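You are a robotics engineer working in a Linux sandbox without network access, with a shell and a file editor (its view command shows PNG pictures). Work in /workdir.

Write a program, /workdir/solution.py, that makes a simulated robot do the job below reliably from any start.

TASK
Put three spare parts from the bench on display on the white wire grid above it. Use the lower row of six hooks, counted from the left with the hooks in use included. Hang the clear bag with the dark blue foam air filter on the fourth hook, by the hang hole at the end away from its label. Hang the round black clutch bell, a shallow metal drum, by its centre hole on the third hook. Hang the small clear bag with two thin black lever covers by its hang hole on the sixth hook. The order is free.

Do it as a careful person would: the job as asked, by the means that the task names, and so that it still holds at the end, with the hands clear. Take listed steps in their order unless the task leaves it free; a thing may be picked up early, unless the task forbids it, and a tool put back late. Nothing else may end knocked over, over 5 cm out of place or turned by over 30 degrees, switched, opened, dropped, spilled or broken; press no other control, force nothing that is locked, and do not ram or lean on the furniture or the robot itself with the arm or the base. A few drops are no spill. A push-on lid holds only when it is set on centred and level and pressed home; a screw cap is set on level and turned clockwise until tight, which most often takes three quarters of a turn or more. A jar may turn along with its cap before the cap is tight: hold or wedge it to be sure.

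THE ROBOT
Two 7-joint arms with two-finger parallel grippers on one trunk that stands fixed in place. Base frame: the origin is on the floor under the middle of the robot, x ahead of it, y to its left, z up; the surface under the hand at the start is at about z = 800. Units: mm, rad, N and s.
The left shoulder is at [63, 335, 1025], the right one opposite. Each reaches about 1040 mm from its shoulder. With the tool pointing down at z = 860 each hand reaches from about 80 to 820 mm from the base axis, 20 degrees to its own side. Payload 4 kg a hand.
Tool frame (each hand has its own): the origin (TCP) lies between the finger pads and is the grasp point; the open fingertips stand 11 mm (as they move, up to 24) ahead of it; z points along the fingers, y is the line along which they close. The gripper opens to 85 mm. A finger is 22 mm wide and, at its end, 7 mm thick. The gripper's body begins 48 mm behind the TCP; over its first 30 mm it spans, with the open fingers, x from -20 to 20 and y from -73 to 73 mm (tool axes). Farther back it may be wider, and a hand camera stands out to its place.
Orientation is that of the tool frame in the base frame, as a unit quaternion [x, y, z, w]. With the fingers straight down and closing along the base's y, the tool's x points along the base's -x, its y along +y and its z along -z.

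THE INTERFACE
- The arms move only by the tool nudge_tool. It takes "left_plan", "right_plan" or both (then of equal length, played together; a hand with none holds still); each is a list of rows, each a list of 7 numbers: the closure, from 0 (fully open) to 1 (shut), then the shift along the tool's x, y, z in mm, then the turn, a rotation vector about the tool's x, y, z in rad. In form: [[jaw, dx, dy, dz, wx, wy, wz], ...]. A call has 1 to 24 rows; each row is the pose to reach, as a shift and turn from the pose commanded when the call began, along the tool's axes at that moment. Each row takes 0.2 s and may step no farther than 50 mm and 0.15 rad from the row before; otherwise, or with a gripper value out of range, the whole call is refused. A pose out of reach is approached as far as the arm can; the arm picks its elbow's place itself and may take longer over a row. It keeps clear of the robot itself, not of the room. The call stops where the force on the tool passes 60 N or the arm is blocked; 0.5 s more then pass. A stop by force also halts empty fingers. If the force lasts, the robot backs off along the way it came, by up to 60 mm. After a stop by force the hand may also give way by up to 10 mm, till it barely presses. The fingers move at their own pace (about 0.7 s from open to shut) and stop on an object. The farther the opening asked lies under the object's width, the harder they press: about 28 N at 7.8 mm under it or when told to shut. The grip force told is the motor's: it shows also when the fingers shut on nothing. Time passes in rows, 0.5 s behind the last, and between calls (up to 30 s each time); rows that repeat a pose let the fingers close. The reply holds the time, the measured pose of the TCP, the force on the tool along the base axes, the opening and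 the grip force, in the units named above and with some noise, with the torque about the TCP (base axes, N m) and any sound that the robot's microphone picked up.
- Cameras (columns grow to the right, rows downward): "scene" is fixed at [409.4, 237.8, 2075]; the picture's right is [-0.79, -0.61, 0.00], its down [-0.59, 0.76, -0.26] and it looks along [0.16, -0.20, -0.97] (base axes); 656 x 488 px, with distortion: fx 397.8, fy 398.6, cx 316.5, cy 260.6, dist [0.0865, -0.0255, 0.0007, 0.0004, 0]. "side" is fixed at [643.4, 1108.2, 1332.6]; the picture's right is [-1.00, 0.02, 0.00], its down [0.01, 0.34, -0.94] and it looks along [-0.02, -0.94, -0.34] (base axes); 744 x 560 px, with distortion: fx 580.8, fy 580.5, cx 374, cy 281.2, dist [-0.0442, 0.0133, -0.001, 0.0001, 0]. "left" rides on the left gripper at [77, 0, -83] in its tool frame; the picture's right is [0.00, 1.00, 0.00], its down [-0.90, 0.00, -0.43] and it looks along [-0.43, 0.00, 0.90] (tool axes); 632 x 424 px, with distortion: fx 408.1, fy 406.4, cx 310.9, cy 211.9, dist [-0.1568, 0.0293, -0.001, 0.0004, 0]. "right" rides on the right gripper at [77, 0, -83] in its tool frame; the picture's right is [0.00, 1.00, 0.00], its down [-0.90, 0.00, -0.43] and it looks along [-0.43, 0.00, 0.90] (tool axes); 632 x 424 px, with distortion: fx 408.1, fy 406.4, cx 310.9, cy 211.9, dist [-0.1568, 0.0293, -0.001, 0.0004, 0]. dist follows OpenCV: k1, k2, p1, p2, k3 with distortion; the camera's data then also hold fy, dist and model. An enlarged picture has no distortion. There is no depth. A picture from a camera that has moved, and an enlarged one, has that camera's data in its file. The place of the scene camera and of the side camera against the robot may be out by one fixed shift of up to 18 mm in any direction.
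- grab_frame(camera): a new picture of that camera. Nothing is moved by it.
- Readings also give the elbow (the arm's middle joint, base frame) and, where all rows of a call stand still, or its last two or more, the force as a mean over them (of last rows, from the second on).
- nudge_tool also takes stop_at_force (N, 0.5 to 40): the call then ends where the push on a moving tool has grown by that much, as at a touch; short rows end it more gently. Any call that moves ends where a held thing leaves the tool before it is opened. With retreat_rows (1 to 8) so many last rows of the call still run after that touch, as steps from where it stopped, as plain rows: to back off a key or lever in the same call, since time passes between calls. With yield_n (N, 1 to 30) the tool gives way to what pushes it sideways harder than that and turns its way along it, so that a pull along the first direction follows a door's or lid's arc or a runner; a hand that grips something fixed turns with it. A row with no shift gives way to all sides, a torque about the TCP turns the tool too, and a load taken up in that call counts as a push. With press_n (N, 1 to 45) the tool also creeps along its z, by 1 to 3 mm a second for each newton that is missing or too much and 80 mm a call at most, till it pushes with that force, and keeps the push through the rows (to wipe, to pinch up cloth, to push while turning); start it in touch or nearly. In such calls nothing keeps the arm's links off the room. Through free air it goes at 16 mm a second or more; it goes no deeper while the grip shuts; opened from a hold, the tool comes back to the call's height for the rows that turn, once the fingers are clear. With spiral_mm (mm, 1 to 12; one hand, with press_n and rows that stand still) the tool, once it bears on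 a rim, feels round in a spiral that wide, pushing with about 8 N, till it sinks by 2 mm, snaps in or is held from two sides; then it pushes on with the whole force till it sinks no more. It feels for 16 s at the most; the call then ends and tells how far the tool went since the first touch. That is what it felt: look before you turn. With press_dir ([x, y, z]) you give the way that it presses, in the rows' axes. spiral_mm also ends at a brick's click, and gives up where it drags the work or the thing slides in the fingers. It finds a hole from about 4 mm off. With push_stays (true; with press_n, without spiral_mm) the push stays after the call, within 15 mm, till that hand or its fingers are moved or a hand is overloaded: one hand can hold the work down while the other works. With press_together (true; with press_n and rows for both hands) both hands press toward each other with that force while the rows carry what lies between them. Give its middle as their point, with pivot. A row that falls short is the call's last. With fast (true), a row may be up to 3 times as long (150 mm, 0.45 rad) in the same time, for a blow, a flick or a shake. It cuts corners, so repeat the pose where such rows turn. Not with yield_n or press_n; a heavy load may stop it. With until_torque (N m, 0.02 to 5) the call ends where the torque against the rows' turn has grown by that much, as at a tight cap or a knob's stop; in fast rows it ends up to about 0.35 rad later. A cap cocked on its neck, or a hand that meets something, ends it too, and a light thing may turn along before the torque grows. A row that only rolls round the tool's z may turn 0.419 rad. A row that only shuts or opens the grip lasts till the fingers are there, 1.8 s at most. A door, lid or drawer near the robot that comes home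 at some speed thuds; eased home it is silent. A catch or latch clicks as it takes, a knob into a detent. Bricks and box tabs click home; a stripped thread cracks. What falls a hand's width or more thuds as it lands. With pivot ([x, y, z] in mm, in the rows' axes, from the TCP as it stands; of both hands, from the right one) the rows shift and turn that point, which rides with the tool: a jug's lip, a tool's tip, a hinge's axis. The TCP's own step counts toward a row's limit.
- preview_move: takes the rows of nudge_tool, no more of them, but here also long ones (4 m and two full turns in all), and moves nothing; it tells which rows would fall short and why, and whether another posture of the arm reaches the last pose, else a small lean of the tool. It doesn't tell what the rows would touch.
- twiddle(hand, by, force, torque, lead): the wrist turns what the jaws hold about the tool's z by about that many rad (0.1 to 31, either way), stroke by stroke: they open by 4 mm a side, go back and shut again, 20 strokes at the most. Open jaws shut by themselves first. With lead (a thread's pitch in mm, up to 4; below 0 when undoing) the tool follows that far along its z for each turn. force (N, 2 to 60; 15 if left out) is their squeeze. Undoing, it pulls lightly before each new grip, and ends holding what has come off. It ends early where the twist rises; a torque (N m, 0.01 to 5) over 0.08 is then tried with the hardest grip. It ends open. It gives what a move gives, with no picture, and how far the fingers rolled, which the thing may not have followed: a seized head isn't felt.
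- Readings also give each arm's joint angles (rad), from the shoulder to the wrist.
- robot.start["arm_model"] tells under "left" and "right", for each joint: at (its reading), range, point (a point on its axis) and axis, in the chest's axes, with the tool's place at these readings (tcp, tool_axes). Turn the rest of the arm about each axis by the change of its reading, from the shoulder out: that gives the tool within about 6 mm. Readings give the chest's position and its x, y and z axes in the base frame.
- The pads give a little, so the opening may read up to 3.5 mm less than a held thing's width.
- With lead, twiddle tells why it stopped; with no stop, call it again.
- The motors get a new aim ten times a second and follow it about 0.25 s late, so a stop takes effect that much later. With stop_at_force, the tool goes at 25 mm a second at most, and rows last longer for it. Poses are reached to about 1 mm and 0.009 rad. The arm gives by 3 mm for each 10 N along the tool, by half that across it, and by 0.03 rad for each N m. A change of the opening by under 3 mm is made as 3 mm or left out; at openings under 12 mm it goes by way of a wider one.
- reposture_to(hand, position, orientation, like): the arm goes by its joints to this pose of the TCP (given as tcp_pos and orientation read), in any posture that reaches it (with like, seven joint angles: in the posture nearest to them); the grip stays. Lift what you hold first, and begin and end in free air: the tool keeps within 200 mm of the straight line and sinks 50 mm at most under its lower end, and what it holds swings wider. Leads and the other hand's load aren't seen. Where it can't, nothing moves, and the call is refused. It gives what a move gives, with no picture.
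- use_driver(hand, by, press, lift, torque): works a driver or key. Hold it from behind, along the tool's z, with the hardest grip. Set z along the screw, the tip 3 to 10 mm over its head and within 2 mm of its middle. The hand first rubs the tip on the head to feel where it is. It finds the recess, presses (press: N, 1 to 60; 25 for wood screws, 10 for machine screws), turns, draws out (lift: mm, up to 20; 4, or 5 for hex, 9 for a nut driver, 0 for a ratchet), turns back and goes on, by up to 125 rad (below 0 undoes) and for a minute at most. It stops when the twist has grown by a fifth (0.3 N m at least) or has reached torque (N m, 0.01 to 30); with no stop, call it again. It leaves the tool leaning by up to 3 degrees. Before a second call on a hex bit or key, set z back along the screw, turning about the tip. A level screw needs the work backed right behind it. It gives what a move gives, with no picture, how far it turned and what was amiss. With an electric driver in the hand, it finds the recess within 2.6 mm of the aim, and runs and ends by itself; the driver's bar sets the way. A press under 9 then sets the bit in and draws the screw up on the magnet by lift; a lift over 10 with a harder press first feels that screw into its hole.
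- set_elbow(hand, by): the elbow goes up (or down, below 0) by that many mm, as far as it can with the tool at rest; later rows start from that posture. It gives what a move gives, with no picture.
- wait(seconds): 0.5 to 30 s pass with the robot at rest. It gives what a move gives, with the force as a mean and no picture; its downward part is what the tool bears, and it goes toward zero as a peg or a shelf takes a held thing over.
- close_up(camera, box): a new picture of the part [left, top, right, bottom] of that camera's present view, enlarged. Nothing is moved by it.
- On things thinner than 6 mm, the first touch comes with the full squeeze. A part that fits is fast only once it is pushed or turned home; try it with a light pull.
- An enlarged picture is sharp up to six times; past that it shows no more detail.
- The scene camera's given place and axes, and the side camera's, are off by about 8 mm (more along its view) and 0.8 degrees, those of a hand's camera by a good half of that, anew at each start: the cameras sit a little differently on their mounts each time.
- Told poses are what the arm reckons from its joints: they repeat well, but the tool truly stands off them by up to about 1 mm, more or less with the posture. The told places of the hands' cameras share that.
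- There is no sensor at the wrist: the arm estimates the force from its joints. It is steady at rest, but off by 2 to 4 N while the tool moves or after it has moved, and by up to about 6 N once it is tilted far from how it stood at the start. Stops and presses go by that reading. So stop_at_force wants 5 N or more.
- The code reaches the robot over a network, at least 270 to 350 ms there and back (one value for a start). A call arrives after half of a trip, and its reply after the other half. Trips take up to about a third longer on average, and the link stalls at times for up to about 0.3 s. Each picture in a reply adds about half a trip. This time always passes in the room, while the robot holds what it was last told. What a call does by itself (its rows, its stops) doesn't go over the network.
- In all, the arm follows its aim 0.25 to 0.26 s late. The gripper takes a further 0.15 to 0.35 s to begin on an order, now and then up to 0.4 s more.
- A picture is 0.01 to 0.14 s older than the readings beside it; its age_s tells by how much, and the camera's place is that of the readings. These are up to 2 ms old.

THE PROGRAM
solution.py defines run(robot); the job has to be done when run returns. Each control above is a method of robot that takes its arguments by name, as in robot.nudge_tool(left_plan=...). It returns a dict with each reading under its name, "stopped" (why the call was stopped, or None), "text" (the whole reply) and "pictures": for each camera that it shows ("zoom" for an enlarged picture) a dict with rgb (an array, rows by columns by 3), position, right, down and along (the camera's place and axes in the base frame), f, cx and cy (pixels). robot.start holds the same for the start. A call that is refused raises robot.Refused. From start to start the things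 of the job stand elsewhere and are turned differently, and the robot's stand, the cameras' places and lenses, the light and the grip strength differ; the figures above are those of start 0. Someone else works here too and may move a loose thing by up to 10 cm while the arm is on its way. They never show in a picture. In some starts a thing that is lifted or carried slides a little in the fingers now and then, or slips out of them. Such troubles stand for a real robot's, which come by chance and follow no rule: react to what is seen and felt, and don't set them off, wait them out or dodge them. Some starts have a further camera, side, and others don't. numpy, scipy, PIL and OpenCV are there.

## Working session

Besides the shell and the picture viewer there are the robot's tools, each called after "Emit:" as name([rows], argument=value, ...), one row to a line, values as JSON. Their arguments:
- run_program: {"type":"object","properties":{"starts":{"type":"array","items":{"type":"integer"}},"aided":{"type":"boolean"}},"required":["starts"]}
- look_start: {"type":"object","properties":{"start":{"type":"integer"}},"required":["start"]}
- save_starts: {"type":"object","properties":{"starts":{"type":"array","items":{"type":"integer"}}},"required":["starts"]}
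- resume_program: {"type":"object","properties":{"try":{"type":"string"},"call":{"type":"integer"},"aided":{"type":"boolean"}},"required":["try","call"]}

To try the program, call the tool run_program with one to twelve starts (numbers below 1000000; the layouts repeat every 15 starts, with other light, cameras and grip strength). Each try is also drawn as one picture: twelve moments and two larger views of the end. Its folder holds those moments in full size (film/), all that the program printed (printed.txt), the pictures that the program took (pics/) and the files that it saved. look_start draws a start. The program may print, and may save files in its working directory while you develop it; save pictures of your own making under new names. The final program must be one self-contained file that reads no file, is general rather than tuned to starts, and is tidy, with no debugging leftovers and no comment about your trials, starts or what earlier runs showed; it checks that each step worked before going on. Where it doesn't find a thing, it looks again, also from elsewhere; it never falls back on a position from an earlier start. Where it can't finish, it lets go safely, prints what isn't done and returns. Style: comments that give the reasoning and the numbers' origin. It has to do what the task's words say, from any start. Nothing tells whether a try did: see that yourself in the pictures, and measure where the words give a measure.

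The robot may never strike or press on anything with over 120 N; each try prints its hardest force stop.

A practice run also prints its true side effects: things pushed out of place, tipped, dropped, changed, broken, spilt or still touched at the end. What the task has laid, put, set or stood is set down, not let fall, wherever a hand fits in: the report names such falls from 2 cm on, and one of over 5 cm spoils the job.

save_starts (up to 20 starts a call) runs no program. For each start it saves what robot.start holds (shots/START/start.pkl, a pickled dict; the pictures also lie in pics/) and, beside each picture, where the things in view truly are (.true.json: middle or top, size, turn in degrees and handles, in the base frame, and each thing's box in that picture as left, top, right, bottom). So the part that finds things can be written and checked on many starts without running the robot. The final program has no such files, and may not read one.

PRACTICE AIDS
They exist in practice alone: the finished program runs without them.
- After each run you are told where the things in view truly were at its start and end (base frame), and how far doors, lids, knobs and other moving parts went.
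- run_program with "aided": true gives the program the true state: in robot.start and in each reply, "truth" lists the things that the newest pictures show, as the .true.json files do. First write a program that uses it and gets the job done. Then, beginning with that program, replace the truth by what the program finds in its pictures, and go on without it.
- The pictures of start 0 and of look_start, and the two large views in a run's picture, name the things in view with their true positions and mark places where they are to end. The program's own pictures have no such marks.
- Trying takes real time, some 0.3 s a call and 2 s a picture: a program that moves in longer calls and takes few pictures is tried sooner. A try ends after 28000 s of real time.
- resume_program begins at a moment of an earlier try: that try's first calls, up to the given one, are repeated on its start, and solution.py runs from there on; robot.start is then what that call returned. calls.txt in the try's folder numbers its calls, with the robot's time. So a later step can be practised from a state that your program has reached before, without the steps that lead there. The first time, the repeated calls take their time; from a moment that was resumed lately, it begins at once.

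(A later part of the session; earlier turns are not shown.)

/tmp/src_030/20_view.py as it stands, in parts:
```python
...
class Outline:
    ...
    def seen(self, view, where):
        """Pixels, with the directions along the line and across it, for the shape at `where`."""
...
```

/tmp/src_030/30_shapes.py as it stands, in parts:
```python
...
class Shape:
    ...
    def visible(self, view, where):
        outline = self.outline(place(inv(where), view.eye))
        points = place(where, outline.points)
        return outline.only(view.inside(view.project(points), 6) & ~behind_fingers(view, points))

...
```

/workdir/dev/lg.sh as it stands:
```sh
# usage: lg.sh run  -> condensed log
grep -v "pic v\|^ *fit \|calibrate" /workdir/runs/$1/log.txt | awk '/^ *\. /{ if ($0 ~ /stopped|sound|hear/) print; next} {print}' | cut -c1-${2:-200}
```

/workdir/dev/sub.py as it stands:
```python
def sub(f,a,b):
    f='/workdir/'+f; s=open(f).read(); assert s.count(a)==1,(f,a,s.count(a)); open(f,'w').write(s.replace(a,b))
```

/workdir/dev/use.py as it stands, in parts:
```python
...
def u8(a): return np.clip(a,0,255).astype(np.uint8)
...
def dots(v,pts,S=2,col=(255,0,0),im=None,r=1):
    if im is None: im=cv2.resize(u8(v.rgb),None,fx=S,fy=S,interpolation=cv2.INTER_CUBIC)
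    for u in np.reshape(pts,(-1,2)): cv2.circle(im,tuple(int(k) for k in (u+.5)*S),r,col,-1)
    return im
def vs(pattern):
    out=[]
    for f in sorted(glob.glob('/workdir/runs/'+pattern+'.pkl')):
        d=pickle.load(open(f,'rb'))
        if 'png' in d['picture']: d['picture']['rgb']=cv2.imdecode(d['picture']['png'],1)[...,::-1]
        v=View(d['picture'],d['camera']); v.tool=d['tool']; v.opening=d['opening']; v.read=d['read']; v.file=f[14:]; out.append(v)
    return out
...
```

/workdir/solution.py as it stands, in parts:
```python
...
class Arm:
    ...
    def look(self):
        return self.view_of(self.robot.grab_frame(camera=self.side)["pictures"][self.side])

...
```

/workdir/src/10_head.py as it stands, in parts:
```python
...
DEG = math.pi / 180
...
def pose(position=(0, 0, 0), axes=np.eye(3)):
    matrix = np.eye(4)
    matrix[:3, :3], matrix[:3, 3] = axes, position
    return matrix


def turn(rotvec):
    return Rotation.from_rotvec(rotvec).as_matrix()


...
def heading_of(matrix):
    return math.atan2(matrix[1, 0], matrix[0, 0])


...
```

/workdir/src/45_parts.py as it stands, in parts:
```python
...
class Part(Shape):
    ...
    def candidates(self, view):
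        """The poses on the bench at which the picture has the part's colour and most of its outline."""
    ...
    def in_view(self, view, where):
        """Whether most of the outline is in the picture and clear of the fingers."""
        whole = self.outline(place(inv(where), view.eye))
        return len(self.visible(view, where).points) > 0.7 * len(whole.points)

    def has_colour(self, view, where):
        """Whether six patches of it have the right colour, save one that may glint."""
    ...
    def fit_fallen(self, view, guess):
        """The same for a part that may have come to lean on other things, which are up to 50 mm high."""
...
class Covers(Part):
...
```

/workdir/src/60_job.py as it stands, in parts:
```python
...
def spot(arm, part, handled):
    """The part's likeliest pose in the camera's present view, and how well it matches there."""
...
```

```bash
cd /workdir; cat src/50_arm.py
```

```text
# ------------------------------------------------------------------ the arms

# The hand's pitch for carrying and for letting go: nearly level, so that the part is upright.
UPRIGHT = 87 * DEG


class Arm:
    """One arm with its gripper and camera."""

    # From shoulder to wrist the stretched arm is 734 mm; the wrist lies 310 mm behind the TCP.
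    REACH, HAND = 715.0, 310.0

    def __init__(self, robot, side):
        self.robot, self.side = robot, side
        self.sign = 1 if side == "left" else -1
        self.shoulder = np.array([63.0, 335.0 * self.sign, 1025.0])
        # Where the hand begins to swing up: low, yet high enough for the long bag's end to clear the bench.
        self.turning_place = pose([580, 310 if side == "left" else -180, 930], attitude(0))
        self.closure = 0.0
        self.note(robot.start)
        # Rows count from the commanded pose. Counting from the measured one would double the error.
        self.aim = self.pose
        self.first_picture = robot.start["pictures"][side]
        self.mount = self.told_mount = inv(self.pose) @ told_pose(self.first_picture)
        self.offsets = []

    def note(self, reply):
        axes = Rotation.from_quat(reply[self.side + "_orientation"]).as_matrix()
        self.pose = pose(reply[self.side + "_tcp_pos"], axes)
        self.opening = reply[self.side + "_width"]

    def arrive(self, reply, target):
        """Take in the reply to a move. Returns why the arm stopped short of the target, or None."""
        self.note(reply)
        distance, angle = gap(self.pose, target)
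        # Free poses are reached to about 1 mm and 0.009 rad.
        stopped = reply["stopped"] or ("it fell short" if distance > 4 or angle > 0.04 else None)
        self.aim = self.pose if stopped else target
        return stopped

    def view_of(self, picture):
        tool = told_pose(picture) @ inv(self.told_mount)
        # From pose to pose the camera's told place is truer than the tool's, but it stands off by
        # up to 2 mm. That changes with the posture, so the mean since the last long move is taken out.
        self.offsets.append(self.pose[:3, 3] - tool[:3, 3])
        tool = pose(np.mean(self.offsets, axis=0)) @ tool
        return View(picture, tool @ self.mount, tool, self.opening)

    def look(self):
        return self.view_of(self.robot.grab_frame(camera=self.side)["pictures"][self.side])

    def look_closely(self, points, margin=25):
        """An enlarged picture round some points."""
        view = View(self.first_picture, self.pose @ self.mount)
        pixels = view.project(points)
        low, high = pixels.min(axis=0) - margin, pixels.max(axis=0) + margin
        half = min(np.max((high - low) / view.size), 1) * view.size / 2
        middle = np.clip((low + high) / 2, half, view.size - half)
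        box = [int(round(value)) for value in (*(middle - half), *(middle + half))]
        return self.view_of(self.robot.close_up(camera=self.side, box=box)["pictures"]["zoom"])

    def play(self, poses, **options):
        """Go through the poses, one a row. Returns why the arm stopped short, or None."""
        # 20 rows of at most 0.14 rad stay under half a turn, where a rotation vector is unique.
        for first in range(0, len(poses), 20):
            batch = poses[first:first + 20]
            steps = [inv(self.aim) @ target for target in batch]
            rows = [[self.closure, *step[:3, 3].tolist(), *rotvec_of(step).tolist()] for step in steps]
            stopped = self.arrive(self.robot.nudge_tool(**{self.side + "_plan": rows}, **options), batch[-1])
            if stopped:
                return stopped
        return None

    def move(self, *targets, step=35.0, **options):
        """Go straight to each target in turn, by at most `step` mm a row."""
        poses = [self.aim]
        for target in targets:
            start = poses[-1]
            distance, angle = gap(start, target)
            count = max(1, math.ceil(distance / step), math.ceil(angle / min(0.12, step / 100)))
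            spin = rotvec_of(inv(start) @ target)
            poses += [pose(start[:3, 3] + (target[:3, 3] - start[:3, 3]) * share,
                           start[:3, :3] @ turn(spin * share)) for share in np.arange(1, count + 1) / count]
        return self.play(poses[1:], **options)

    def grip(self, opening):
        self.closure = float(np.clip(1 - opening / 85, 0, 1))
        self.play([self.aim] * 2)

    def holds(self):
        """Whether something is between the fingers, once they have had time to shut."""
        if self.closure < 1:
            return False
        self.grip(0)
        return self.opening > 5

    def wrist(self, target):
        """The wrist's place from the shoulder."""
        return place(target, -self.HAND * Z) - self.shoulder

    def reaches(self, target):
        return np.linalg.norm(self.wrist(target)) <= self.REACH

    def within_reach(self, target):
        """The pose, drawn level toward the shoulder if the arm would fall short of it."""
        wrist = self.wrist(target)
        share = math.sqrt(max(self.REACH ** 2 - wrist[2] ** 2, 0)) / np.linalg.norm(wrist[:2])
        return pose(min(share - 1, 0) * wrist * [1, 1, 0]) @ target

    def points_down(self):
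        return self.pose[2, 2] < -math.cos(55 * DEG)

    def over_bench(self, target):
        """Go to a pose with the fingers down. Returns why the arm stopped short, or None.

        This goes by the joints: along rows the posture drifts, even into joint limits. The elbow is
        kept 50 degrees out, so that the wrist stays bent when the hand is raised toward the wall.
        """
        if not self.points_down():
            self.move(self.turning_place)
        x, y, _ = self.wrist(target)
        bearing = self.sign * math.atan2(y, x)
        roll = np.clip(wrap(bearing - self.sign * heading_of(target) - 0.7), -2.9, 2.9)
        try:
            reply = self.robot.reposture_to(
                hand=self.side, position=target[:3, 3].tolist(),
                orientation=Rotation.from_matrix(target[:3, :3]).as_quat().tolist(),
                like=[-0.6 - bearing, 0.9, -1.2, 1.5, 0.85, 1.4, float(roll)])
        except self.robot.Refused:
            return self.move(target)
        self.offsets = []
        return self.arrive(reply, target)

    def before_grid(self, *way):
        """Go to poses that face the wall. Setting out from one place, it always ends in the same posture."""
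        if self.points_down() and self.aim is not self.turning_place:
            self.over_bench(self.turning_place)
        self.offsets = []
        return self.move(*way)

    def park(self):
        """Out to the arm's own side, clear of the other arm and of the work."""
        return self.over_bench(pose([380, 480 * self.sign, 1100], attitude(0)))
```

```bash
cd /workdir; cat src/60_job.py
```

```text
def find_camera(arm):
    """Calibrate the hand's camera, before a second background if the fingers hardly show."""
    arm.mount, share = calibrate(arm.first_picture, arm.told_mount)
    if share < 0.7:
        arm.park()
        arm.mount, share = calibrate(arm.look().picture, arm.told_mount)
    if share < 0.5:
        raise Trouble(f"the {arm.side} camera could not be calibrated")


# ------------------------------------------------------------------ finding the hooks

HOOK = Hook()


def facing_tip(bend, pitch, tip_in_tool):
    """The pose of the raised hand that has the hook's tip at the given place in the tool's frame."""
    axes = attitude(0, pitch)
    return pose(bend + TIP - axes @ np.array(tip_in_tool, float), axes)


def stand_off(bend):
    """Where the hand waits before a hook; even the long bag swings clear of everything there."""
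    return pose(bend + TIP + [-170, 0, 15], attitude(0, UPRIGHT))


def survey_row(arms, free):
    """Rough places of the six hooks, from pictures taken along the wall."""
    views = []
    # Steps unlike the hooks' pitch, and two heights, keep different hooks from lining up.
    for places in ([(0, 1190), (110, 1240), (220, 1190), (330, 1240), (440, 1190)],
                   [(55, 1260), (165, 1170), (275, 1260), (385, 1170), (490, 1260)]):
        for arm in arms.values():
            for aside, z in places:
                arm.before_grid(pose([700, 80 + aside * arm.sign, z], attitude(0, 78 * DEG)))
                views.append(arm.look())
            arm.park()
        bends = find_row(views, free)
        if bends is not None:
            return bends
    raise Trouble("the row of hooks was not found")


def measure_hook(arm, part, rough):
    """The bend of a hook, measured in the posture in which the part will meet it.

    The arm's own error of up to 2 mm changes with the posture; this way it cancels.
    """
    for sideways in (1.0, 0.7):
        arm.before_grid(stand_off(rough))
        views = []
        for tip in ([45, 80 * sideways, 110], [45, -80 * sideways, 110]):
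            arm.move(facing_tip(rough, part.meet, tip))
            views.append(arm.look_closely(rough + [TIP - 35 * X, 70 * X], margin=40))
        where = HOOK.best_shift(views, pose(rough), twists(x=(-36, 36, 2), y=(-6, 6, 1), z=(-6, 6, 1)), 1.2)
        bend, views = where[:3, 3], []
        for tip in ([50, 55 * sideways, 50], [15, 0, 60], [50, -55 * sideways, 50], [58, 0, 40]):
            arm.move(facing_tip(bend, part.meet, tip))
            views.append(arm.look_closely(bend + [TIP, 0 * X, 35 * X]))
        where = HOOK.best_shift(views, where, twists(x=(-4, 4, 0.5), y=(-3, 3, 0.5), z=(-3, 3, 0.5)), 0.6)
        where, share = HOOK.fit(views, where, [2, 2, 2, 0.003, 0.003, 0.005], (8, 6, 5))
        arm.move(stand_off(bend))
        if share > 0.47:
            return where[:3, 3]
    raise Trouble("its hook was not seen clearly")


# ------------------------------------------------------------------ finding a part

# How far over its grasp the hand looks at a part, and how far it first lifts it.
HOVER, LIFT = 165.0, 75.0


def spot(arm, part, handled):
    """The part's likeliest pose in the camera's present view, and how well it matches there."""
    fit = part.fit_fallen if handled else part.fit_lying
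    view = arm.look()
    results = [fit(view, guess) for guess in part.candidates(view)]
    results = [(where, share) for where, share in results if share > 0.5 and part.in_view(view, where)]
    close = []
    for where, _ in sorted(results, key=lambda result: -result[1])[:2]:
        if best_of(close)[1] < SURE:
            close.append(fit(arm.look_closely(place(where, part.extent)), where))
    where, share = best_of(close)
    if close and part.is_round:
        # It counts as heading away from the shoulder, the way in which the hand can lean.
        x, y, _ = where[:3, 3] - arm.shoulder
        where = where @ pose(axes=turn(Z * (math.atan2(y, x) - heading_of(where))))
    return where, share


def search(arm, part, hint):
    """Look for the part all over the arm's side of the bench, beginning where it was last."""
    # A picture takes in about 300 by 600 mm; the later spots lie between and round the first four.
    spots = [(600, 280), (400, 280), (400, -50), (600, -50), (500, 480), (500, 120),
             (330, 120), (330, 480), (800, 280), (800, 0), (800, 500), (450, -250)]
    spots = [(x, y * arm.sign) for x, y in spots]
    if hint is not None:
        spots = sorted(spots + [hint[:2]], key=lambda spot: np.linalg.norm(spot - hint[:2]))
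    where, share = None, 0.0
    for x, y in spots:
        # Raised by 15 degrees, the camera has the spot in the clear part of its view.
        # Raised by 40, it sees up to the wall while the hand keeps away from the hooks.
        look = pose([x, y, 1130], attitude(0, 15 * DEG)) if x < 700 else pose([720, y, 1100], attitude(0, 40 * DEG))
        arm.over_bench(arm.within_reach(look))
        where, share = best_of([(where, share), spot(arm, part, hint is not None)])
        if share > SURE:
            break
    if share < LIKELY:
        raise Trouble("it was not found on the bench")
    return where


def lies_flat(where):
    """Whether the tilt is within the 2.5 degrees by which a fit may be out."""
    return where[2, 2] > math.cos(2.5 * DEG)


def settled(where):
    return pose(where[:3, 3], turn(Z * heading_of(where))) if lies_flat(where) else where


def grasp_on(part, lean=0.0):
    """The hand in the part's frame as its open fingers touch down, with the camera toward the hole."""
    # A leaning finger touches with its rear corner, 11 mm off its middle. That corner goes to the grasp.
    tips = pose([part.grasp + 20 * math.sin(lean), 0, part.floor + 11 * math.sin(lean)], attitude(0, lean))
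    return tips @ pose(-fingertip(part.gape) * Z)


def choose_grasp(arm, part, where):
    """The square grasp, or one that leans back as far as it must to reach a part near the wall."""
    half_turn = pose(axes=turn(Z * math.pi))
    leaning = [way @ grasp_on(part, lean * DEG) for lean in range(5, 46, 5) for way in (np.eye(4), half_turn)]
    for grasp in [grasp_on(part)] + leaning:
        if arm.reaches(where @ pose(50 * Z) @ grasp):
            return grasp
    raise OutOfReach("it lies out of reach")


def draw_nearer(arm, part, where):
    """Rake a part that lies too far off and crosswise. Drawn by one end, it turns toward the arm."""
    away = unit((where[:3, 3] - arm.shoulder) * [1, 1, 0])
    catch, heading = place(where, part.catch(away @ where[:3, :3])), math.atan2(away[1], away[0])
    # The rear corner of the shut fingertips goes there. Past 60 degrees the wrist comes too low.
    hands = [pose(catch, attitude(heading, lean * DEG)) @ pose([11, 0, -fingertip(0)]) for lean in range(20, 61, 5)]
    hand = next((hand for hand in hands if arm.reaches(pose(50 * Z) @ hand)), None)
    if hand is None:
        raise OutOfReach("it lies out of reach")
    above = pose(50 * Z) @ hand
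    arm.over_bench(above @ pose(-120 * Z))
    arm.grip(0)
    if arm.move(above, hand, step=10, stop_at_force=6):
        arm.move(pose(3 * Z) @ arm.aim)
    # This turns a bag by some 45 degrees. A longer stroke would shove it into other things.
    arm.move(pose(-(20 + 0.8 * part.extent.max()) * away) @ arm.aim, step=10, stop_at_force=6)
    arm.move(pose(40 * Z) @ arm.aim)
    arm.grip(85)


def hover_over(arm, part, where, handled):
    """Bring the hand over the part till two looks agree, since it may be moved meanwhile."""
    for _ in range(5):
        arm.over_bench(arm.within_reach(settled(where) @ choose_grasp(arm, part, where) @ pose(-HOVER * Z)))
        before, (where, share) = where, spot(arm, part, handled)
        if share < LIKELY:
            break
        distance, angle = gap(before, where)
        if distance < 25 and angle < 0.25:
            return settled(where)
    raise Trouble("it was no longer where it had been seen")


def still_there(arm, part, where):
    """The refined pose, provided that the part still lies as it did."""
    view = arm.look()
    where = part.best_shift([view], where, twists(x=(-4, 4, 1), y=(-4, 4, 1)), 1.5)
    tilt = 0.015 if lies_flat(where) else 0.05
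    where, share = part.fit([view], where, [2, 2, 3, tilt, tilt, 0.03], (6, 4, 3))
    if share < SURE:
        raise Trouble("it no longer lay under the hand")
    return settled(where)


# ------------------------------------------------------------------ picking a part up

def pick(arm, part, where, grasp):
    """Grasp the part and lift it. Returns its pose in the hand."""
    arm.closure = 1 - part.gape / 85
    # The fingertips stop 25 mm over the top of the part for a last look.
    if arm.move(where @ pose((part.rest - part.floor + 25) * Z) @ grasp, stop_at_force=15):
        raise Trouble("the hand did not get to it")
    where = still_there(arm, part, where)
    # The grip is only as deep as the bag's seam lets it be, so the depth is felt, not reckoned.
    arm.move(where @ pose(22 * Z) @ grasp, step=15)
    touched = arm.move(where @ pose(-14 * Z) @ grasp, step=8, stop_at_force=6)
    if not touched or (inv(where) @ arm.pose)[2, 3] > grasp[2, 3] + 6:
        raise Trouble("the fingers did not get down beside it")
    still_there(arm, part, where)
    # The tips swing forward as they shut.
    swing = fingertip(part.width) - fingertip(part.gape)
    arm.move(pose((swing + part.spare) * where[:3, 2]) @ arm.aim)
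    arm.grip(0)
    check_grip(arm, part)
    arm.move(arm.within_reach(pose(LIFT * Z) @ arm.aim), step=20)
    # The pads centre the part and set it square.
    return inv(pose((swing + max(part.spare, 0)) * Z) @ grasp)


def check_grip(arm, part):
    if abs(arm.opening - part.width) > 4:
        raise Trouble("it was not in the fingers")


def look_in_hand(arm, part, held):
    """The part's present pose in the hand, or None if it does not show clearly."""
    view = arm.look()
    check_grip(arm, part)
    where, share = part.fit_held(view, view.tool @ held)
    return inv(view.tool) @ where if share > SURE else None


def see_in_hand(arm, part, held):
    for _ in range(2):
        seen = look_in_hand(arm, part, held)
        if seen is not None:
            return seen
    raise Trouble("it was not seen clearly in the hand")


def check_depth(arm, part, held):
    """The grip is only 7 to 14 mm deep. A part that has sunk in it is better set down than carried on."""
    seen = look_in_hand(arm, part, held)
    # Before something dark the outline may not show; the look before the white wall is still to come.
    if seen is not None and (seen - held)[2] @ [part.grasp, 0, 0, 1] > 3:
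        raise Trouble("it slid toward the fingertips")


def carry(arm, part, held):
    """Take the part to the turning place flat and low, so that if it slips out it lands as it lay."""
    check_depth(arm, part, held)
    arm.over_bench(arm.turning_place)
    check_depth(arm, part, held)


def let_go(arm, part):
    """Free the hand after a setback. What it still holds is first set down at its home."""
    if arm.holds():
        down = part.home @ grasp_on(part)
        height = np.clip(arm.pose[2, 3] - down[2, 3], LIFT, HOVER) if arm.points_down() else LIFT
        arm.over_bench(arm.within_reach(pose(height * Z) @ down))
        arm.move(pose(-12 * Z) @ down, step=8, stop_at_force=6)
    arm.grip(part.gape)
    if arm.pose[2, 3] < BENCH + HOVER:
        arm.move(pose(40 * Z) @ arm.aim, arm.within_reach(pose(40 * Z) @ arm.aim @ pose(-100 * Z)))
    arm.grip(85)


# ------------------------------------------------------------------ hanging a part up

# The hole is led this far past the bend, well onto the level wire.
DEPTH = 34.0


def threaded(part, bend, depth):
    """The part's pose with its hole `depth` mm past the bend, the wire amid its bore."""
    axes = turn(-Y * np.interp(depth, [0, 22], [part.meet, UPRIGHT]))
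    up, _, out = (WIRE @ axes).T
    within = up[np.abs(out + depth) <= part.bore]
    height = (within.min() + within.max()) / 2 if len(within) else up[0]
    return pose(bend + axes @ ([height, 0, -depth] - part.hole), axes)


def hand_for(part, bend, held, depth):
    """The hand that has the hole on the wire at that depth. Of the part's turn only the pitch is undone."""
    target = threaded(part, bend, depth)
    pivot = math.atan2(held[2, 0], held[0, 0])
    axes = target[:3, :3] @ attitude(0) @ turn(Y * pivot)
    return pose(place(target, part.hole) - axes @ place(held, part.hole), axes)


def wire_in_hole(part, where, bend):
    """How far the wire passes beside the hole's middle, and how far its tip has come through."""
    wire = place(inv(where), bend + WIRE) - part.hole
    return np.linalg.norm(wire, axis=1).min(), wire[0, 2] + part.bore


def line_up(arm, part, bend, held, depth):
    """Bring the hole before the tip, anew whenever the part has slid on the way."""
    for _ in range(4):
        arm.move(hand_for(part, bend, held, depth), step=15)
        before, held = held, see_in_hand(arm, part, held)
        if np.linalg.norm(place(before, part.hole) - place(held, part.hole)) < 2.5:
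            break
    return held


def thread(arm, part, bend, held):
    """Lead the hole over the hook's tip as far as the bend. Returns the part's pose in the hand."""
    clear = -np.linalg.norm(TIP) - part.bore - 10
    depths = np.arange(clear + 3, 0.1, 1.5)
    start = hand_for(part, bend, held, clear - 15)
    if arm.before_grid(pose([-30, part.detour, 0]) @ start, start):
        raise Trouble("it did not get to the grid")
    held = see_in_hand(arm, part, held)
    # After a miss it is aimed alike once more, as the part may have slid; then round about.
    for up, aside in ((0, 0), (0, 0), (-2, 0), (2, 0), (0, -2), (0, 2)):
        aimed = bend + attitude(0, part.meet) @ [up, aside, 0]
        held = line_up(arm, part, aimed, held, clear)
        way = [hand_for(part, aimed, held, depth) for depth in depths]
        arm.move(*way, step=4, stop_at_force=8)
        reached = np.argmin([gap(arm.pose, step)[0] for step in way])
        held = see_in_hand(arm, part, held)
        beside, through = wire_in_hole(part, arm.pose @ held, aimed)
        if beside < part.play + 1.5 and through > 6:
            return aimed, held
        arm.move(*way[reached::-1], step=4)
    raise Trouble("its hole did not go over the hook")


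def hang(arm, part, bend, held):
    """Raise the part to its hook and leave it there."""
    bend, held = thread(arm, part, bend, held)
    way = [hand_for(part, bend, held, depth) for depth in np.arange(2, DEPTH + 1, 2)]
    # The part is set down on the wire before the fingers open.
    arm.move(*way, pose(-part.play * Z) @ way[-1], step=5, stop_at_force=12)
    # Opened wider, the fingers would catch the inside of the bell as they leave.
    arm.grip(part.width + 14)


def back_off(arm):
    arm.move(arm.aim @ pose(-30 * Z), step=8)


def hangs(arm, part, bend):
    """Whether the part is seen to hang on the wire by its hole."""
    for tip in ([50, 0, 130], [20, 0, 190]):
        arm.move(facing_tip(bend, 70 * DEG, tip))
        arm.grip(85)
        view = arm.look()
        where = pose(bend + DEPTH * X - part.play * Z, turn(-Y * 90 * DEG)) @ pose(-part.hole)
        shifts = twists(x=(-4, 4, 2), y=(-8, 8, 2), z=(-30, 40, 5), rz=(-4 * DEG, 4 * DEG, 2 * DEG))
        where = part.best_shift([view], where, shifts, 2.5)
        where, share = part.fit([view], where, [3, 3, 10, 0.1, 0.1, 0.05])
        if share > 0.55 and wire_in_hole(part, where, bend)[0] < part.play + 5:
            return True
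    return False


def display(arm, part, rough):
    """Get one part from the bench onto its hook, starting over after each setback."""
    bend = None
    for _ in range(15):
        if bend is None:
            bend = measure_hook(arm, part, rough)
        where = search(arm, part, part.last_near)
        if part.home is None:
            part.home = pose([*where[:2, 3], BENCH + part.rest], turn(Z * heading_of(where)))
        try:
            where = hover_over(arm, part, where, part.last_near is not None)
            grasp = choose_grasp(arm, part, where)
            held = pick(arm, part, where, grasp)
            if grasp[2, 2] > -0.999:
                # As the hand comes upright, an end up to 80 mm from the grasp dips by as much as this lifts it.
                arm.move(arm.aim @ pose(-80 * math.tan(math.acos(-grasp[2, 2])) * Z), step=20)
                raise Trouble("it has to be fetched back first")
            if lies_flat(where) and where[2, 3] < BENCH + part.rest + 8:
                part.home = where
            carry(arm, part, held)
            hang(arm, part, bend, held)
        except OutOfReach:
            print(f"{part.name}: it has to be drawn nearer first")
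            draw_nearer(arm, part, where)
        except Trouble as trouble:
            print(f"{part.name}: {trouble}")
        if np.linalg.norm(arm.pose[:3, 3] - bend) < 130:
            back_off(arm)
            # Even a part that slipped out may have been on the wire by then.
            hung = not arm.holds() and hangs(arm, part, bend)
            arm.move(stand_off(bend))
            if hung:
                return
            bend = None
        let_go(arm, part)
        part.last_near = arm.pose[:3, 3]
    raise Trouble("it kept getting away")


def take_turn(arm, part, row):
    """Display a part and clear the arm away. Returns whether the part hangs."""
    try:
        display(arm, part, row[part.hook - 1])
        print(f"{part.name}: seen hanging on hook {part.hook}")
        return True
    except Trouble as trouble:
        print(f"{part.name}: {trouble}")
        return False
    finally:
        arm.park()


def run(robot):
    arms = {side: Arm(robot, side) for side in ("left", "right")}
    parts = [Filter(), Bell(), Covers()]
    try:
        for arm in arms.values():
            find_camera(arm)
        arms["right"].park()
        row = survey_row(arms, [part.hook for part in parts])
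        # A part that fails gets a second turn, when the others are no longer in its way.
        for _ in range(2):
            parts = [part for part in parts if not take_turn(arms[part.side], part, row)]
    except Trouble as trouble:
        print(trouble)
    for part in parts:
        print(f"NOT DONE: {part.name} is not on hook {part.hook}")
```

```bash
cd /workdir; cat > /tmp/t1.py <<'E'
exec(open('/workdir/dev/use.py').read())
v=vs('035_start212/v091*')[0]
p=Covers()
orig=p.has_colour
def hc(view,where):
    r=orig(view,where); print('cand',where[:3,3],heading_of(where)/DEG,r); return r
p.has_colour=hc
c=p.candidates(v)
print(c)
print([ (t['name'],t['centre'],t.get('yaw')) for t in v.read.get('truth',[])])
cv2.imwrite('/tmp/a.png',cv2.resize(u8(v.rgb),None,fx=2,fy=2)[...,::-1])
E
python3 /tmp/t1.py; sh dev/lg.sh 035_start212 200 | tail -40
```

```text
cand [697.73  28.07 808.  ] 112.0 False
cand [675.23  -4.43 808.  ] 4.0 False
cand [ 605.23 -139.43  808.  ] 28.0 True
cand [720.23  38.07 808.  ] 108.0 False
cand [ 852.73 -256.93  808.  ] 92.0 True
cand [ 585.23 -151.93  808.  ] 36.0 True
[array([[   0.88,   -0.47,    0.  ,  605.23],
       [   0.47,    0.88,    0.  , -139.43],
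       [   0.  ,    0.  ,    1.  ,  808.  ],
       [   0.  ,    0.  ,    0.  ,    1.  ]]), array([[  -0.03,   -1.  ,    0.  ,  852.73],
       [   1.  ,   -0.03,    0.  , -256.93],
       [   0.  ,    0.  ,    1.  ,  808.  ],
       [   0.  ,    0.  ,    0.  ,    1.  ]]), array([[   0.81,   -0.59,    0.  ,  585.23],
       [   0.59,    0.81,    0.  , -151.93],
       [   0.  ,    0.  ,    1.  ,  808.  ],
       [   0.  ,    0.  ,    0.  ,    1.  ]])]
  = spot (None, 0) TRUE [783.0, -85.0, 814.0] yaw 244.0 tilt 11 cpu 0.7
  EXC hover_over Trouble('it was no longer where it had been seen')
 = let_go None TRUE [783.0, -85.0, 814.0] yaw 244.0 tilt 11 cpu 0.0
  = spot ([783.9 -85.3 812.1][  -4.     7.  -115.7], 0.779) TRUE [783.0, -85.0, 814.0] yaw 244.0 tilt 11 cpu 4.4
 = search [783.9 -85.3 812.1][  -4.     7.  -115.7] TRUE [783.0, -85.0, 814.0] yaw 244.0 tilt 11 cpu 4.4
  = choose_grasp [ 0.1 -0.  24.2][  -0. -150.   -0.] TRUE [783.0, -85.0, 814.0] yaw 244.0 tilt 11 cpu 0.0
  = spot (None, 0) TRUE [783.0, -85.0, 814.0] yaw 244.0 tilt 11 cpu 0.7
  EXC hover_over Trouble('it was no longer where it had been seen')
 = let_go None TRUE [783.0, -85.0, 814.0] yaw 244.0 tilt 11 cpu 0.0
  = spot ([784.  -85.  811.7][  -3.6    7.2 -115.7], 0.795) TRUE [783.0, -85.0, 814.0] yaw 244.0 tilt 11 cpu 3.1
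 = search [784.  -85.  811.7][  -3.6    7.2 -115.7] TRUE [783.0, -85.0, 814.0] yaw 244.0 tilt 11 cpu 3.1
  = choose_grasp [ 0.1 -0.  24.2][  -0. -150.   -0.] TRUE [783.0, -85.0, 814.0] yaw 244.0 tilt 11 cpu 0.0
  = spot (None, 0) TRUE [783.0, -85.0, 814.0] yaw 244.0 tilt 11 cpu 1.0
  EXC hover_over Trouble('it was no longer where it had been seen')
 = let_go None TRUE [783.0, -85.0, 814.0] yaw 244.0 tilt 11 cpu 0.0
  = spot ([783.8 -85.6 812.3][  -3.5    7.3 -115.7], 0.788) TRUE [783.0, -85.0, 814.0] yaw 244.0 tilt 11 cpu 3.4
 = search [783.8 -85.6 812.3][  -3.5    7.3 -115.7] TRUE [783.0, -85.0, 814.0] yaw 244.0 tilt 11 cpu 3.5
  = choose_grasp [ 0.1 -0.  24.2][  -0. -150.   -0.] TRUE [783.0, -85.0, 814.0] yaw 244.0 tilt 11 cpu 0.0
  = spot (None, 0) TRUE [783.0, -85.0, 814.0] yaw 244.0 tilt 11 cpu 0.7
  EXC hover_over Trouble('it was no longer where it had been seen')
 = let_go None TRUE [783.0, -85.0, 814.0] yaw 244.0 tilt 11 cpu 0.0
  = spot ([784.  -85.  812.3][  -3.6    7.2 -115.6], 0.793) TRUE [783.0, -85.0, 814.0] yaw 244.0 tilt 11 cpu 3.3
 = search [784.  -85.  812.3][  -3.6    7.2 -115.6] TRUE [783.0, -85.0, 814.0] yaw 244.0 tilt 11 cpu 3.3
  = choose_grasp [ 0.1 -0.  24.2][  -0. -150.   -0.] TRUE [783.0, -85.0, 814.0] yaw 244.0 tilt 11 cpu 0.0
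  = spot (None, 0) TRUE [783.0, -85.0, 814.0] yaw 244.0 tilt 11 cpu 0.9
  EXC hover_over Trouble('it was no longer where it had been seen')
 = let_go None TRUE [783.0, -85.0, 814.0] yaw 244.0 tilt 11 cpu 0.0
  = spot ([783.9 -85.2 811.5][  -3.5    7.  -115.7], 0.768) TRUE [783.0, -85.0, 814.0] yaw 244.0 tilt 11 cpu 3.7
 = search [783.9 -85.2 811.5][  -3.5    7.  -115.7] TRUE [783.0, -85.0, 814.0] yaw 244.0 tilt 11 cpu 3.8
  = choose_grasp [ 0.1 -0.  24.2][  -0. -150.   -0.] TRUE [783.0, -85.0, 814.0] yaw 244.0 tilt 11 cpu 0.0
  = spot (None, 0) TRUE [783.0, -85.0, 814.0] yaw 244.0 tilt 11 cpu 0.7
  EXC hover_over Trouble('it was no longer where it had been seen')
 = let_go None TRUE [783.0, -85.0, 814.0] yaw 244.0 tilt 11 cpu 0.0
  = spot ([783.9 -85.3 812.2][  -4.2    7.6 -115.7], 0.77) TRUE [783.0, -85.0, 814.0] yaw 244.0 tilt 11 cpu 3.2
 = search [783.9 -85.3 812.2][  -4.2    7.6 -115.7] TRUE [783.0, -85.0, 814.0] yaw 244.0 tilt 11 cpu 3.2
  = choose_grasp [ 0.1 -0.  24.2][  -0. -150.   -0.] TRUE [783.0, -85.0, 814.0] yaw 244.0 tilt 11 cpu 0.0
  = spot (None, 0) TRUE [783.0, -85.0, 814.0] yaw 244.0 tilt 11 cpu 0.6
  EXC hover_over Trouble('it was no longer where it had been seen')
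 = let_go None TRUE [783.0, -85.0, 814.0] yaw 244.0 tilt 11 cpu 0.0
 EXC display Trouble('it kept getting away')Traceback (most recent call last):
  File "/tmp/t1.py", line 10, in <module>
    print([ (t['name'],t['centre'],t.get('yaw')) for t in v.read.get('truth',[])])
                       ~^^^^^^^^^^
KeyError: 'centre'
```

View /tmp/a.png

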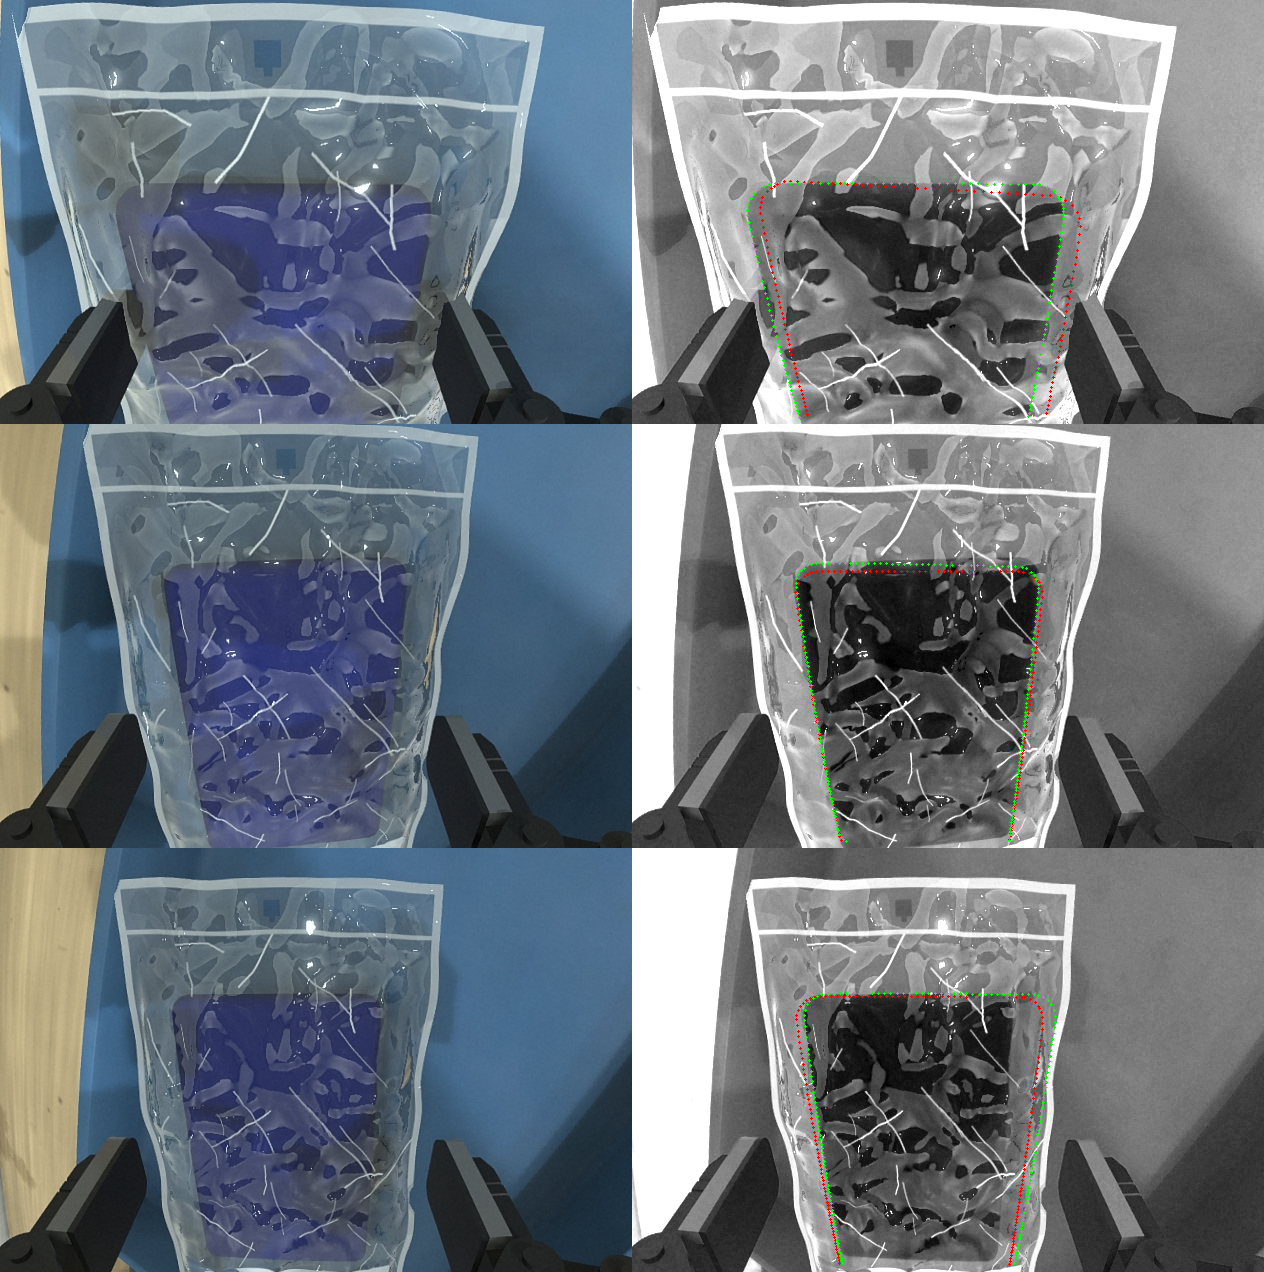

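```bash
cd /workdir; cat > /tmp/t1.py <<'E'
exec(open('/workdir/dev/use.py').read())
v=vs('035_start212/v091*')[0]
p=Covers()
w=pose([783.9,-85.3,812.2],turn(np.array([-4.2,7.6,-115.7])*DEG))
im=dots(v,p.visible(v,w).seen(v,w)[0])
print(p.fit_fallen(v,w), p.has_colour(v,w), p.in_view(v,w))
cv2.imwrite('/tmp/b.png',im[...,::-1])
E
python3 /tmp/t1.py
```

```text
(array([[ -0.44,   0.89,   0.12, 782.77],
       [ -0.9 ,  -0.44,  -0.06, -84.79],
       [ -0.  ,  -0.13,   0.99, 813.34],
       [  0.  ,   0.  ,   0.  ,   1.  ]]), np.float64(0.6386295115858386)) True True
```

View /tmp/b.png

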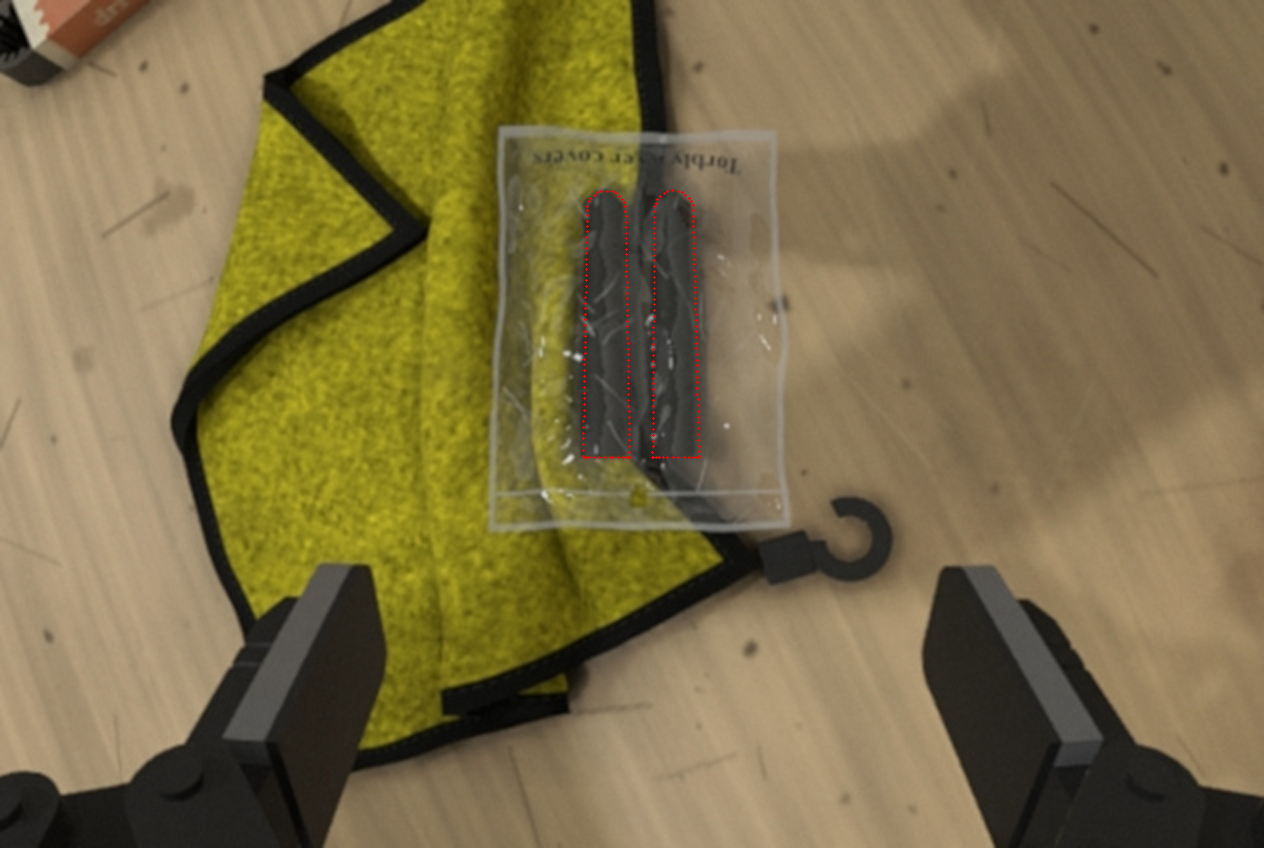

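```bash
cd /workdir; python3 - <<'E'
exec(open('dev/sub.py').read())
sub('src/60_job.py','''def spot(arm, part, handled):
    """The part's likeliest pose in the camera's present view, and how well it matches there."""
    fit = part.fit_fallen if handled else part.fit_lying
    view = arm.look()
    results = [fit(view, guess) for guess in part.candidates(view)]
''','''def spot(arm, part, handled, expected=None):
    """The part's likeliest pose in the camera's present view, and how well it matches there."""
    fit = part.fit_fallen if handled else part.fit_lying
    view = arm.look()
    guesses = part.candidates(view)
    # On something dark it may be too faint to be proposed, and yet fit where it was just seen.
    if expected is not None and part.has_colour(view, expected):
        guesses.append(expected)
    results = [fit(view, guess) for guess in guesses]
''')
sub('src/60_job.py','before, (where, share) = where, spot(arm, part, handled)','before, (where, share) = where, spot(arm, part, handled, where)')
E
cat dev/dbg.py; cat dev/drop2.py; cat src/*.py dev/dbg.py dev/drop2.py > solution.py
```

```text
# ---- development only
import pickle, builtins, time, functools, traceback
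_n=[0]; _log=open('log.txt','w'); _last={}; _stack=[]
np.set_printoptions(linewidth=250,suppress=True,precision=1)
def log(*a): print(' '*len(_stack)+' '.join(str(x) for x in a),file=_log,flush=True)
def P(m): return f"{m[:3,3]}{rotvec_of(m)/DEG}"
def show(x):
    if isinstance(x,np.ndarray) and x.shape==(4,4): return P(x)
    if isinstance(x,(tuple,list)): return '('+', '.join(show(y) for y in x)+')'
    if isinstance(x,(float,np.floating)): return f'{x:.3g}'
    return str(x)
def truth(part):
    k={'Filter':'air','Covers':'lever','Bell':'clutch'}[type(part).__name__]
    t=[x for x in _last.get('truth') or [] if x['name'].startswith(k)]
    return t[0] if t else None
_note=Arm.note
def note(self,r): _note(self,r); _last.update(r)
Arm.note=note
_vo=Arm.view_of
def view_of(self,p):
    v=_vo(self,p); _n[0]+=1; name=f"v{_n[0]:03d}_{_stack[0] if _stack else ''}_{_stack[-1] if _stack else ''}"
    q={k:x for k,x in p.items() if k!='rgb'}; q['png']=cv2.imencode('.jpg',np.asarray(p['rgb'])[...,::-1],[1,97,cv2.IMWRITE_JPEG_SAMPLING_FACTOR,cv2.IMWRITE_JPEG_SAMPLING_FACTOR_444])[1]
    pickle.dump(dict(picture=q,camera=v.camera,tool=v.tool,opening=v.opening,read={k:x for k,x in _last.items() if k not in('pictures','text')}),open(name+'.pkl','wb'))
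    log('pic',name); return v
Arm.view_of=view_of
_arr=Arm.arrive
def arrive(self,r,t):
    s=_arr(self,r,t); log('.',self.side[0],'t',r['t'],t[:3,3],'e',self.pose[:3,3]-t[:3,3],'F',r[self.side+'_ft_force'],'w',self.opening,'q',' '.join(f'{q:.2f}' for q in r[self.side+'_joint angles']),(s or '')[:75],[l for l in r['text'].split('\n') if 'sound' in l or 'hear' in l] or ''); return s
Arm.arrive=arrive
_mv=Arm.move
def move(self,*a,**k):
    import sys
    if sys._getframe(1).f_code.co_name=='over_bench' and self.points_down(): log('REFUSED',P(self.aim),P(a[0]))
    return _mv(self,*a,**k)
Arm.move=move
def traced(name):
    f=globals()[name]
    def g(*a,**k):
        part=[x for x in a if isinstance(x,Part)]
        _stack.append(type(part[0]).__name__ if part and not _stack else name); t0=time.process_time()
        try: r=f(*a,**k)
        except Exception as e:
            log('EXC',name,repr(e)); raise
        finally: _stack.pop()
        extra=''
        if part and truth(part[0]):
            t=truth(part[0]); extra=f"TRUE {t['centre']} yaw {t['yaw']+90} tilt {t.get('tilt')}"
            if name=='look_in_hand': extra=f"TRUE in hand {place(inv(a[0].pose),t['centre'])} tilt {t.get('tilt')}"
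        if name=='look_in_hand' and r is not None: extra=f"hole {place(r,part[0].hole)} turn {rotvec_of(pose(axes=attitude(0))@r)/DEG} "+extra; log('= see_in_hand',r[:3,3],extra)
        else: log('=',name,show(r),extra,f'cpu {time.process_time()-t0:.1f}')
        return r
    globals()[name]=g
for _f in 'calibrate find_row survey_row measure_hook spot choose_grasp draw_nearer search still_there hover_over pick look_in_hand carry wire_in_hole thread let_go hang hangs display'.split(): traced(_f)
_fit=Shape.fit
def fit(self,views,guess,*a,**k):
    r=_fit(self,views,guess,*a,**k); log('fit',type(self).__name__,P(r[0]),f'share {r[1]:.2f}','moved',P(inv(guess)@r[0])); return r
Shape.fit=fit

# ---- development only: lays the part down far off and crosswise, to practise the recovery
_drop={'left':{}, 'rng':None}
_thread=thread
def thread(arm,part,bend,held):
    if _drop['rng'] is None: _drop['rng']=np.random.default_rng(int(arm.first_picture['rgb'].sum())%100000)
    rng=_drop['rng']
    n=_drop['left'].setdefault(part.name,{'Filter':0,'Bell':1,'Covers':1}[type(part).__name__])
    if n==0: return _thread(arm,part,bend,held)
    _drop['left'][part.name]-=1
    xy=np.array([rng.uniform(790,bend[0]-10),bend[1]+(rng.uniform(0,200) if arm.sign<0 else rng.uniform(-130,200))])
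    x,y=xy-arm.shoulder[:2]
    axes=attitude(math.atan2(y,x),45*DEG)@turn(Z*(rng.choice([-1,1])*90+rng.uniform(-25,25))*DEG)
    if part.is_round:
        xy=np.array([bend[0]+40,bend[1]+rng.uniform(-50,50)]); axes=attitude(0,20*DEG); _drop['force']=True
    t=arm.within_reach(pose([*xy,875 if arm.sign<0 else 900],axes))
    arm.move(pose(40*Z)@t@pose(-100*Z),t)
    arm.grip(85)
    log('HARNESS left the tool',t[:3,3],'e [0 0 0]')
    arm.move(pose(40*Z)@t@pose(-100*Z),arm.turning_place)
    raise Trouble('harness')

_tt=take_turn
def take_turn(arm,part,row):
    return _tt(arm,part,row) if not isinstance(part,Filter) else True

_cg=choose_grasp
def choose_grasp(arm,part,where):
    if _drop.pop('force',False): raise OutOfReach('forced')
    return _cg(arm,part,where)
```

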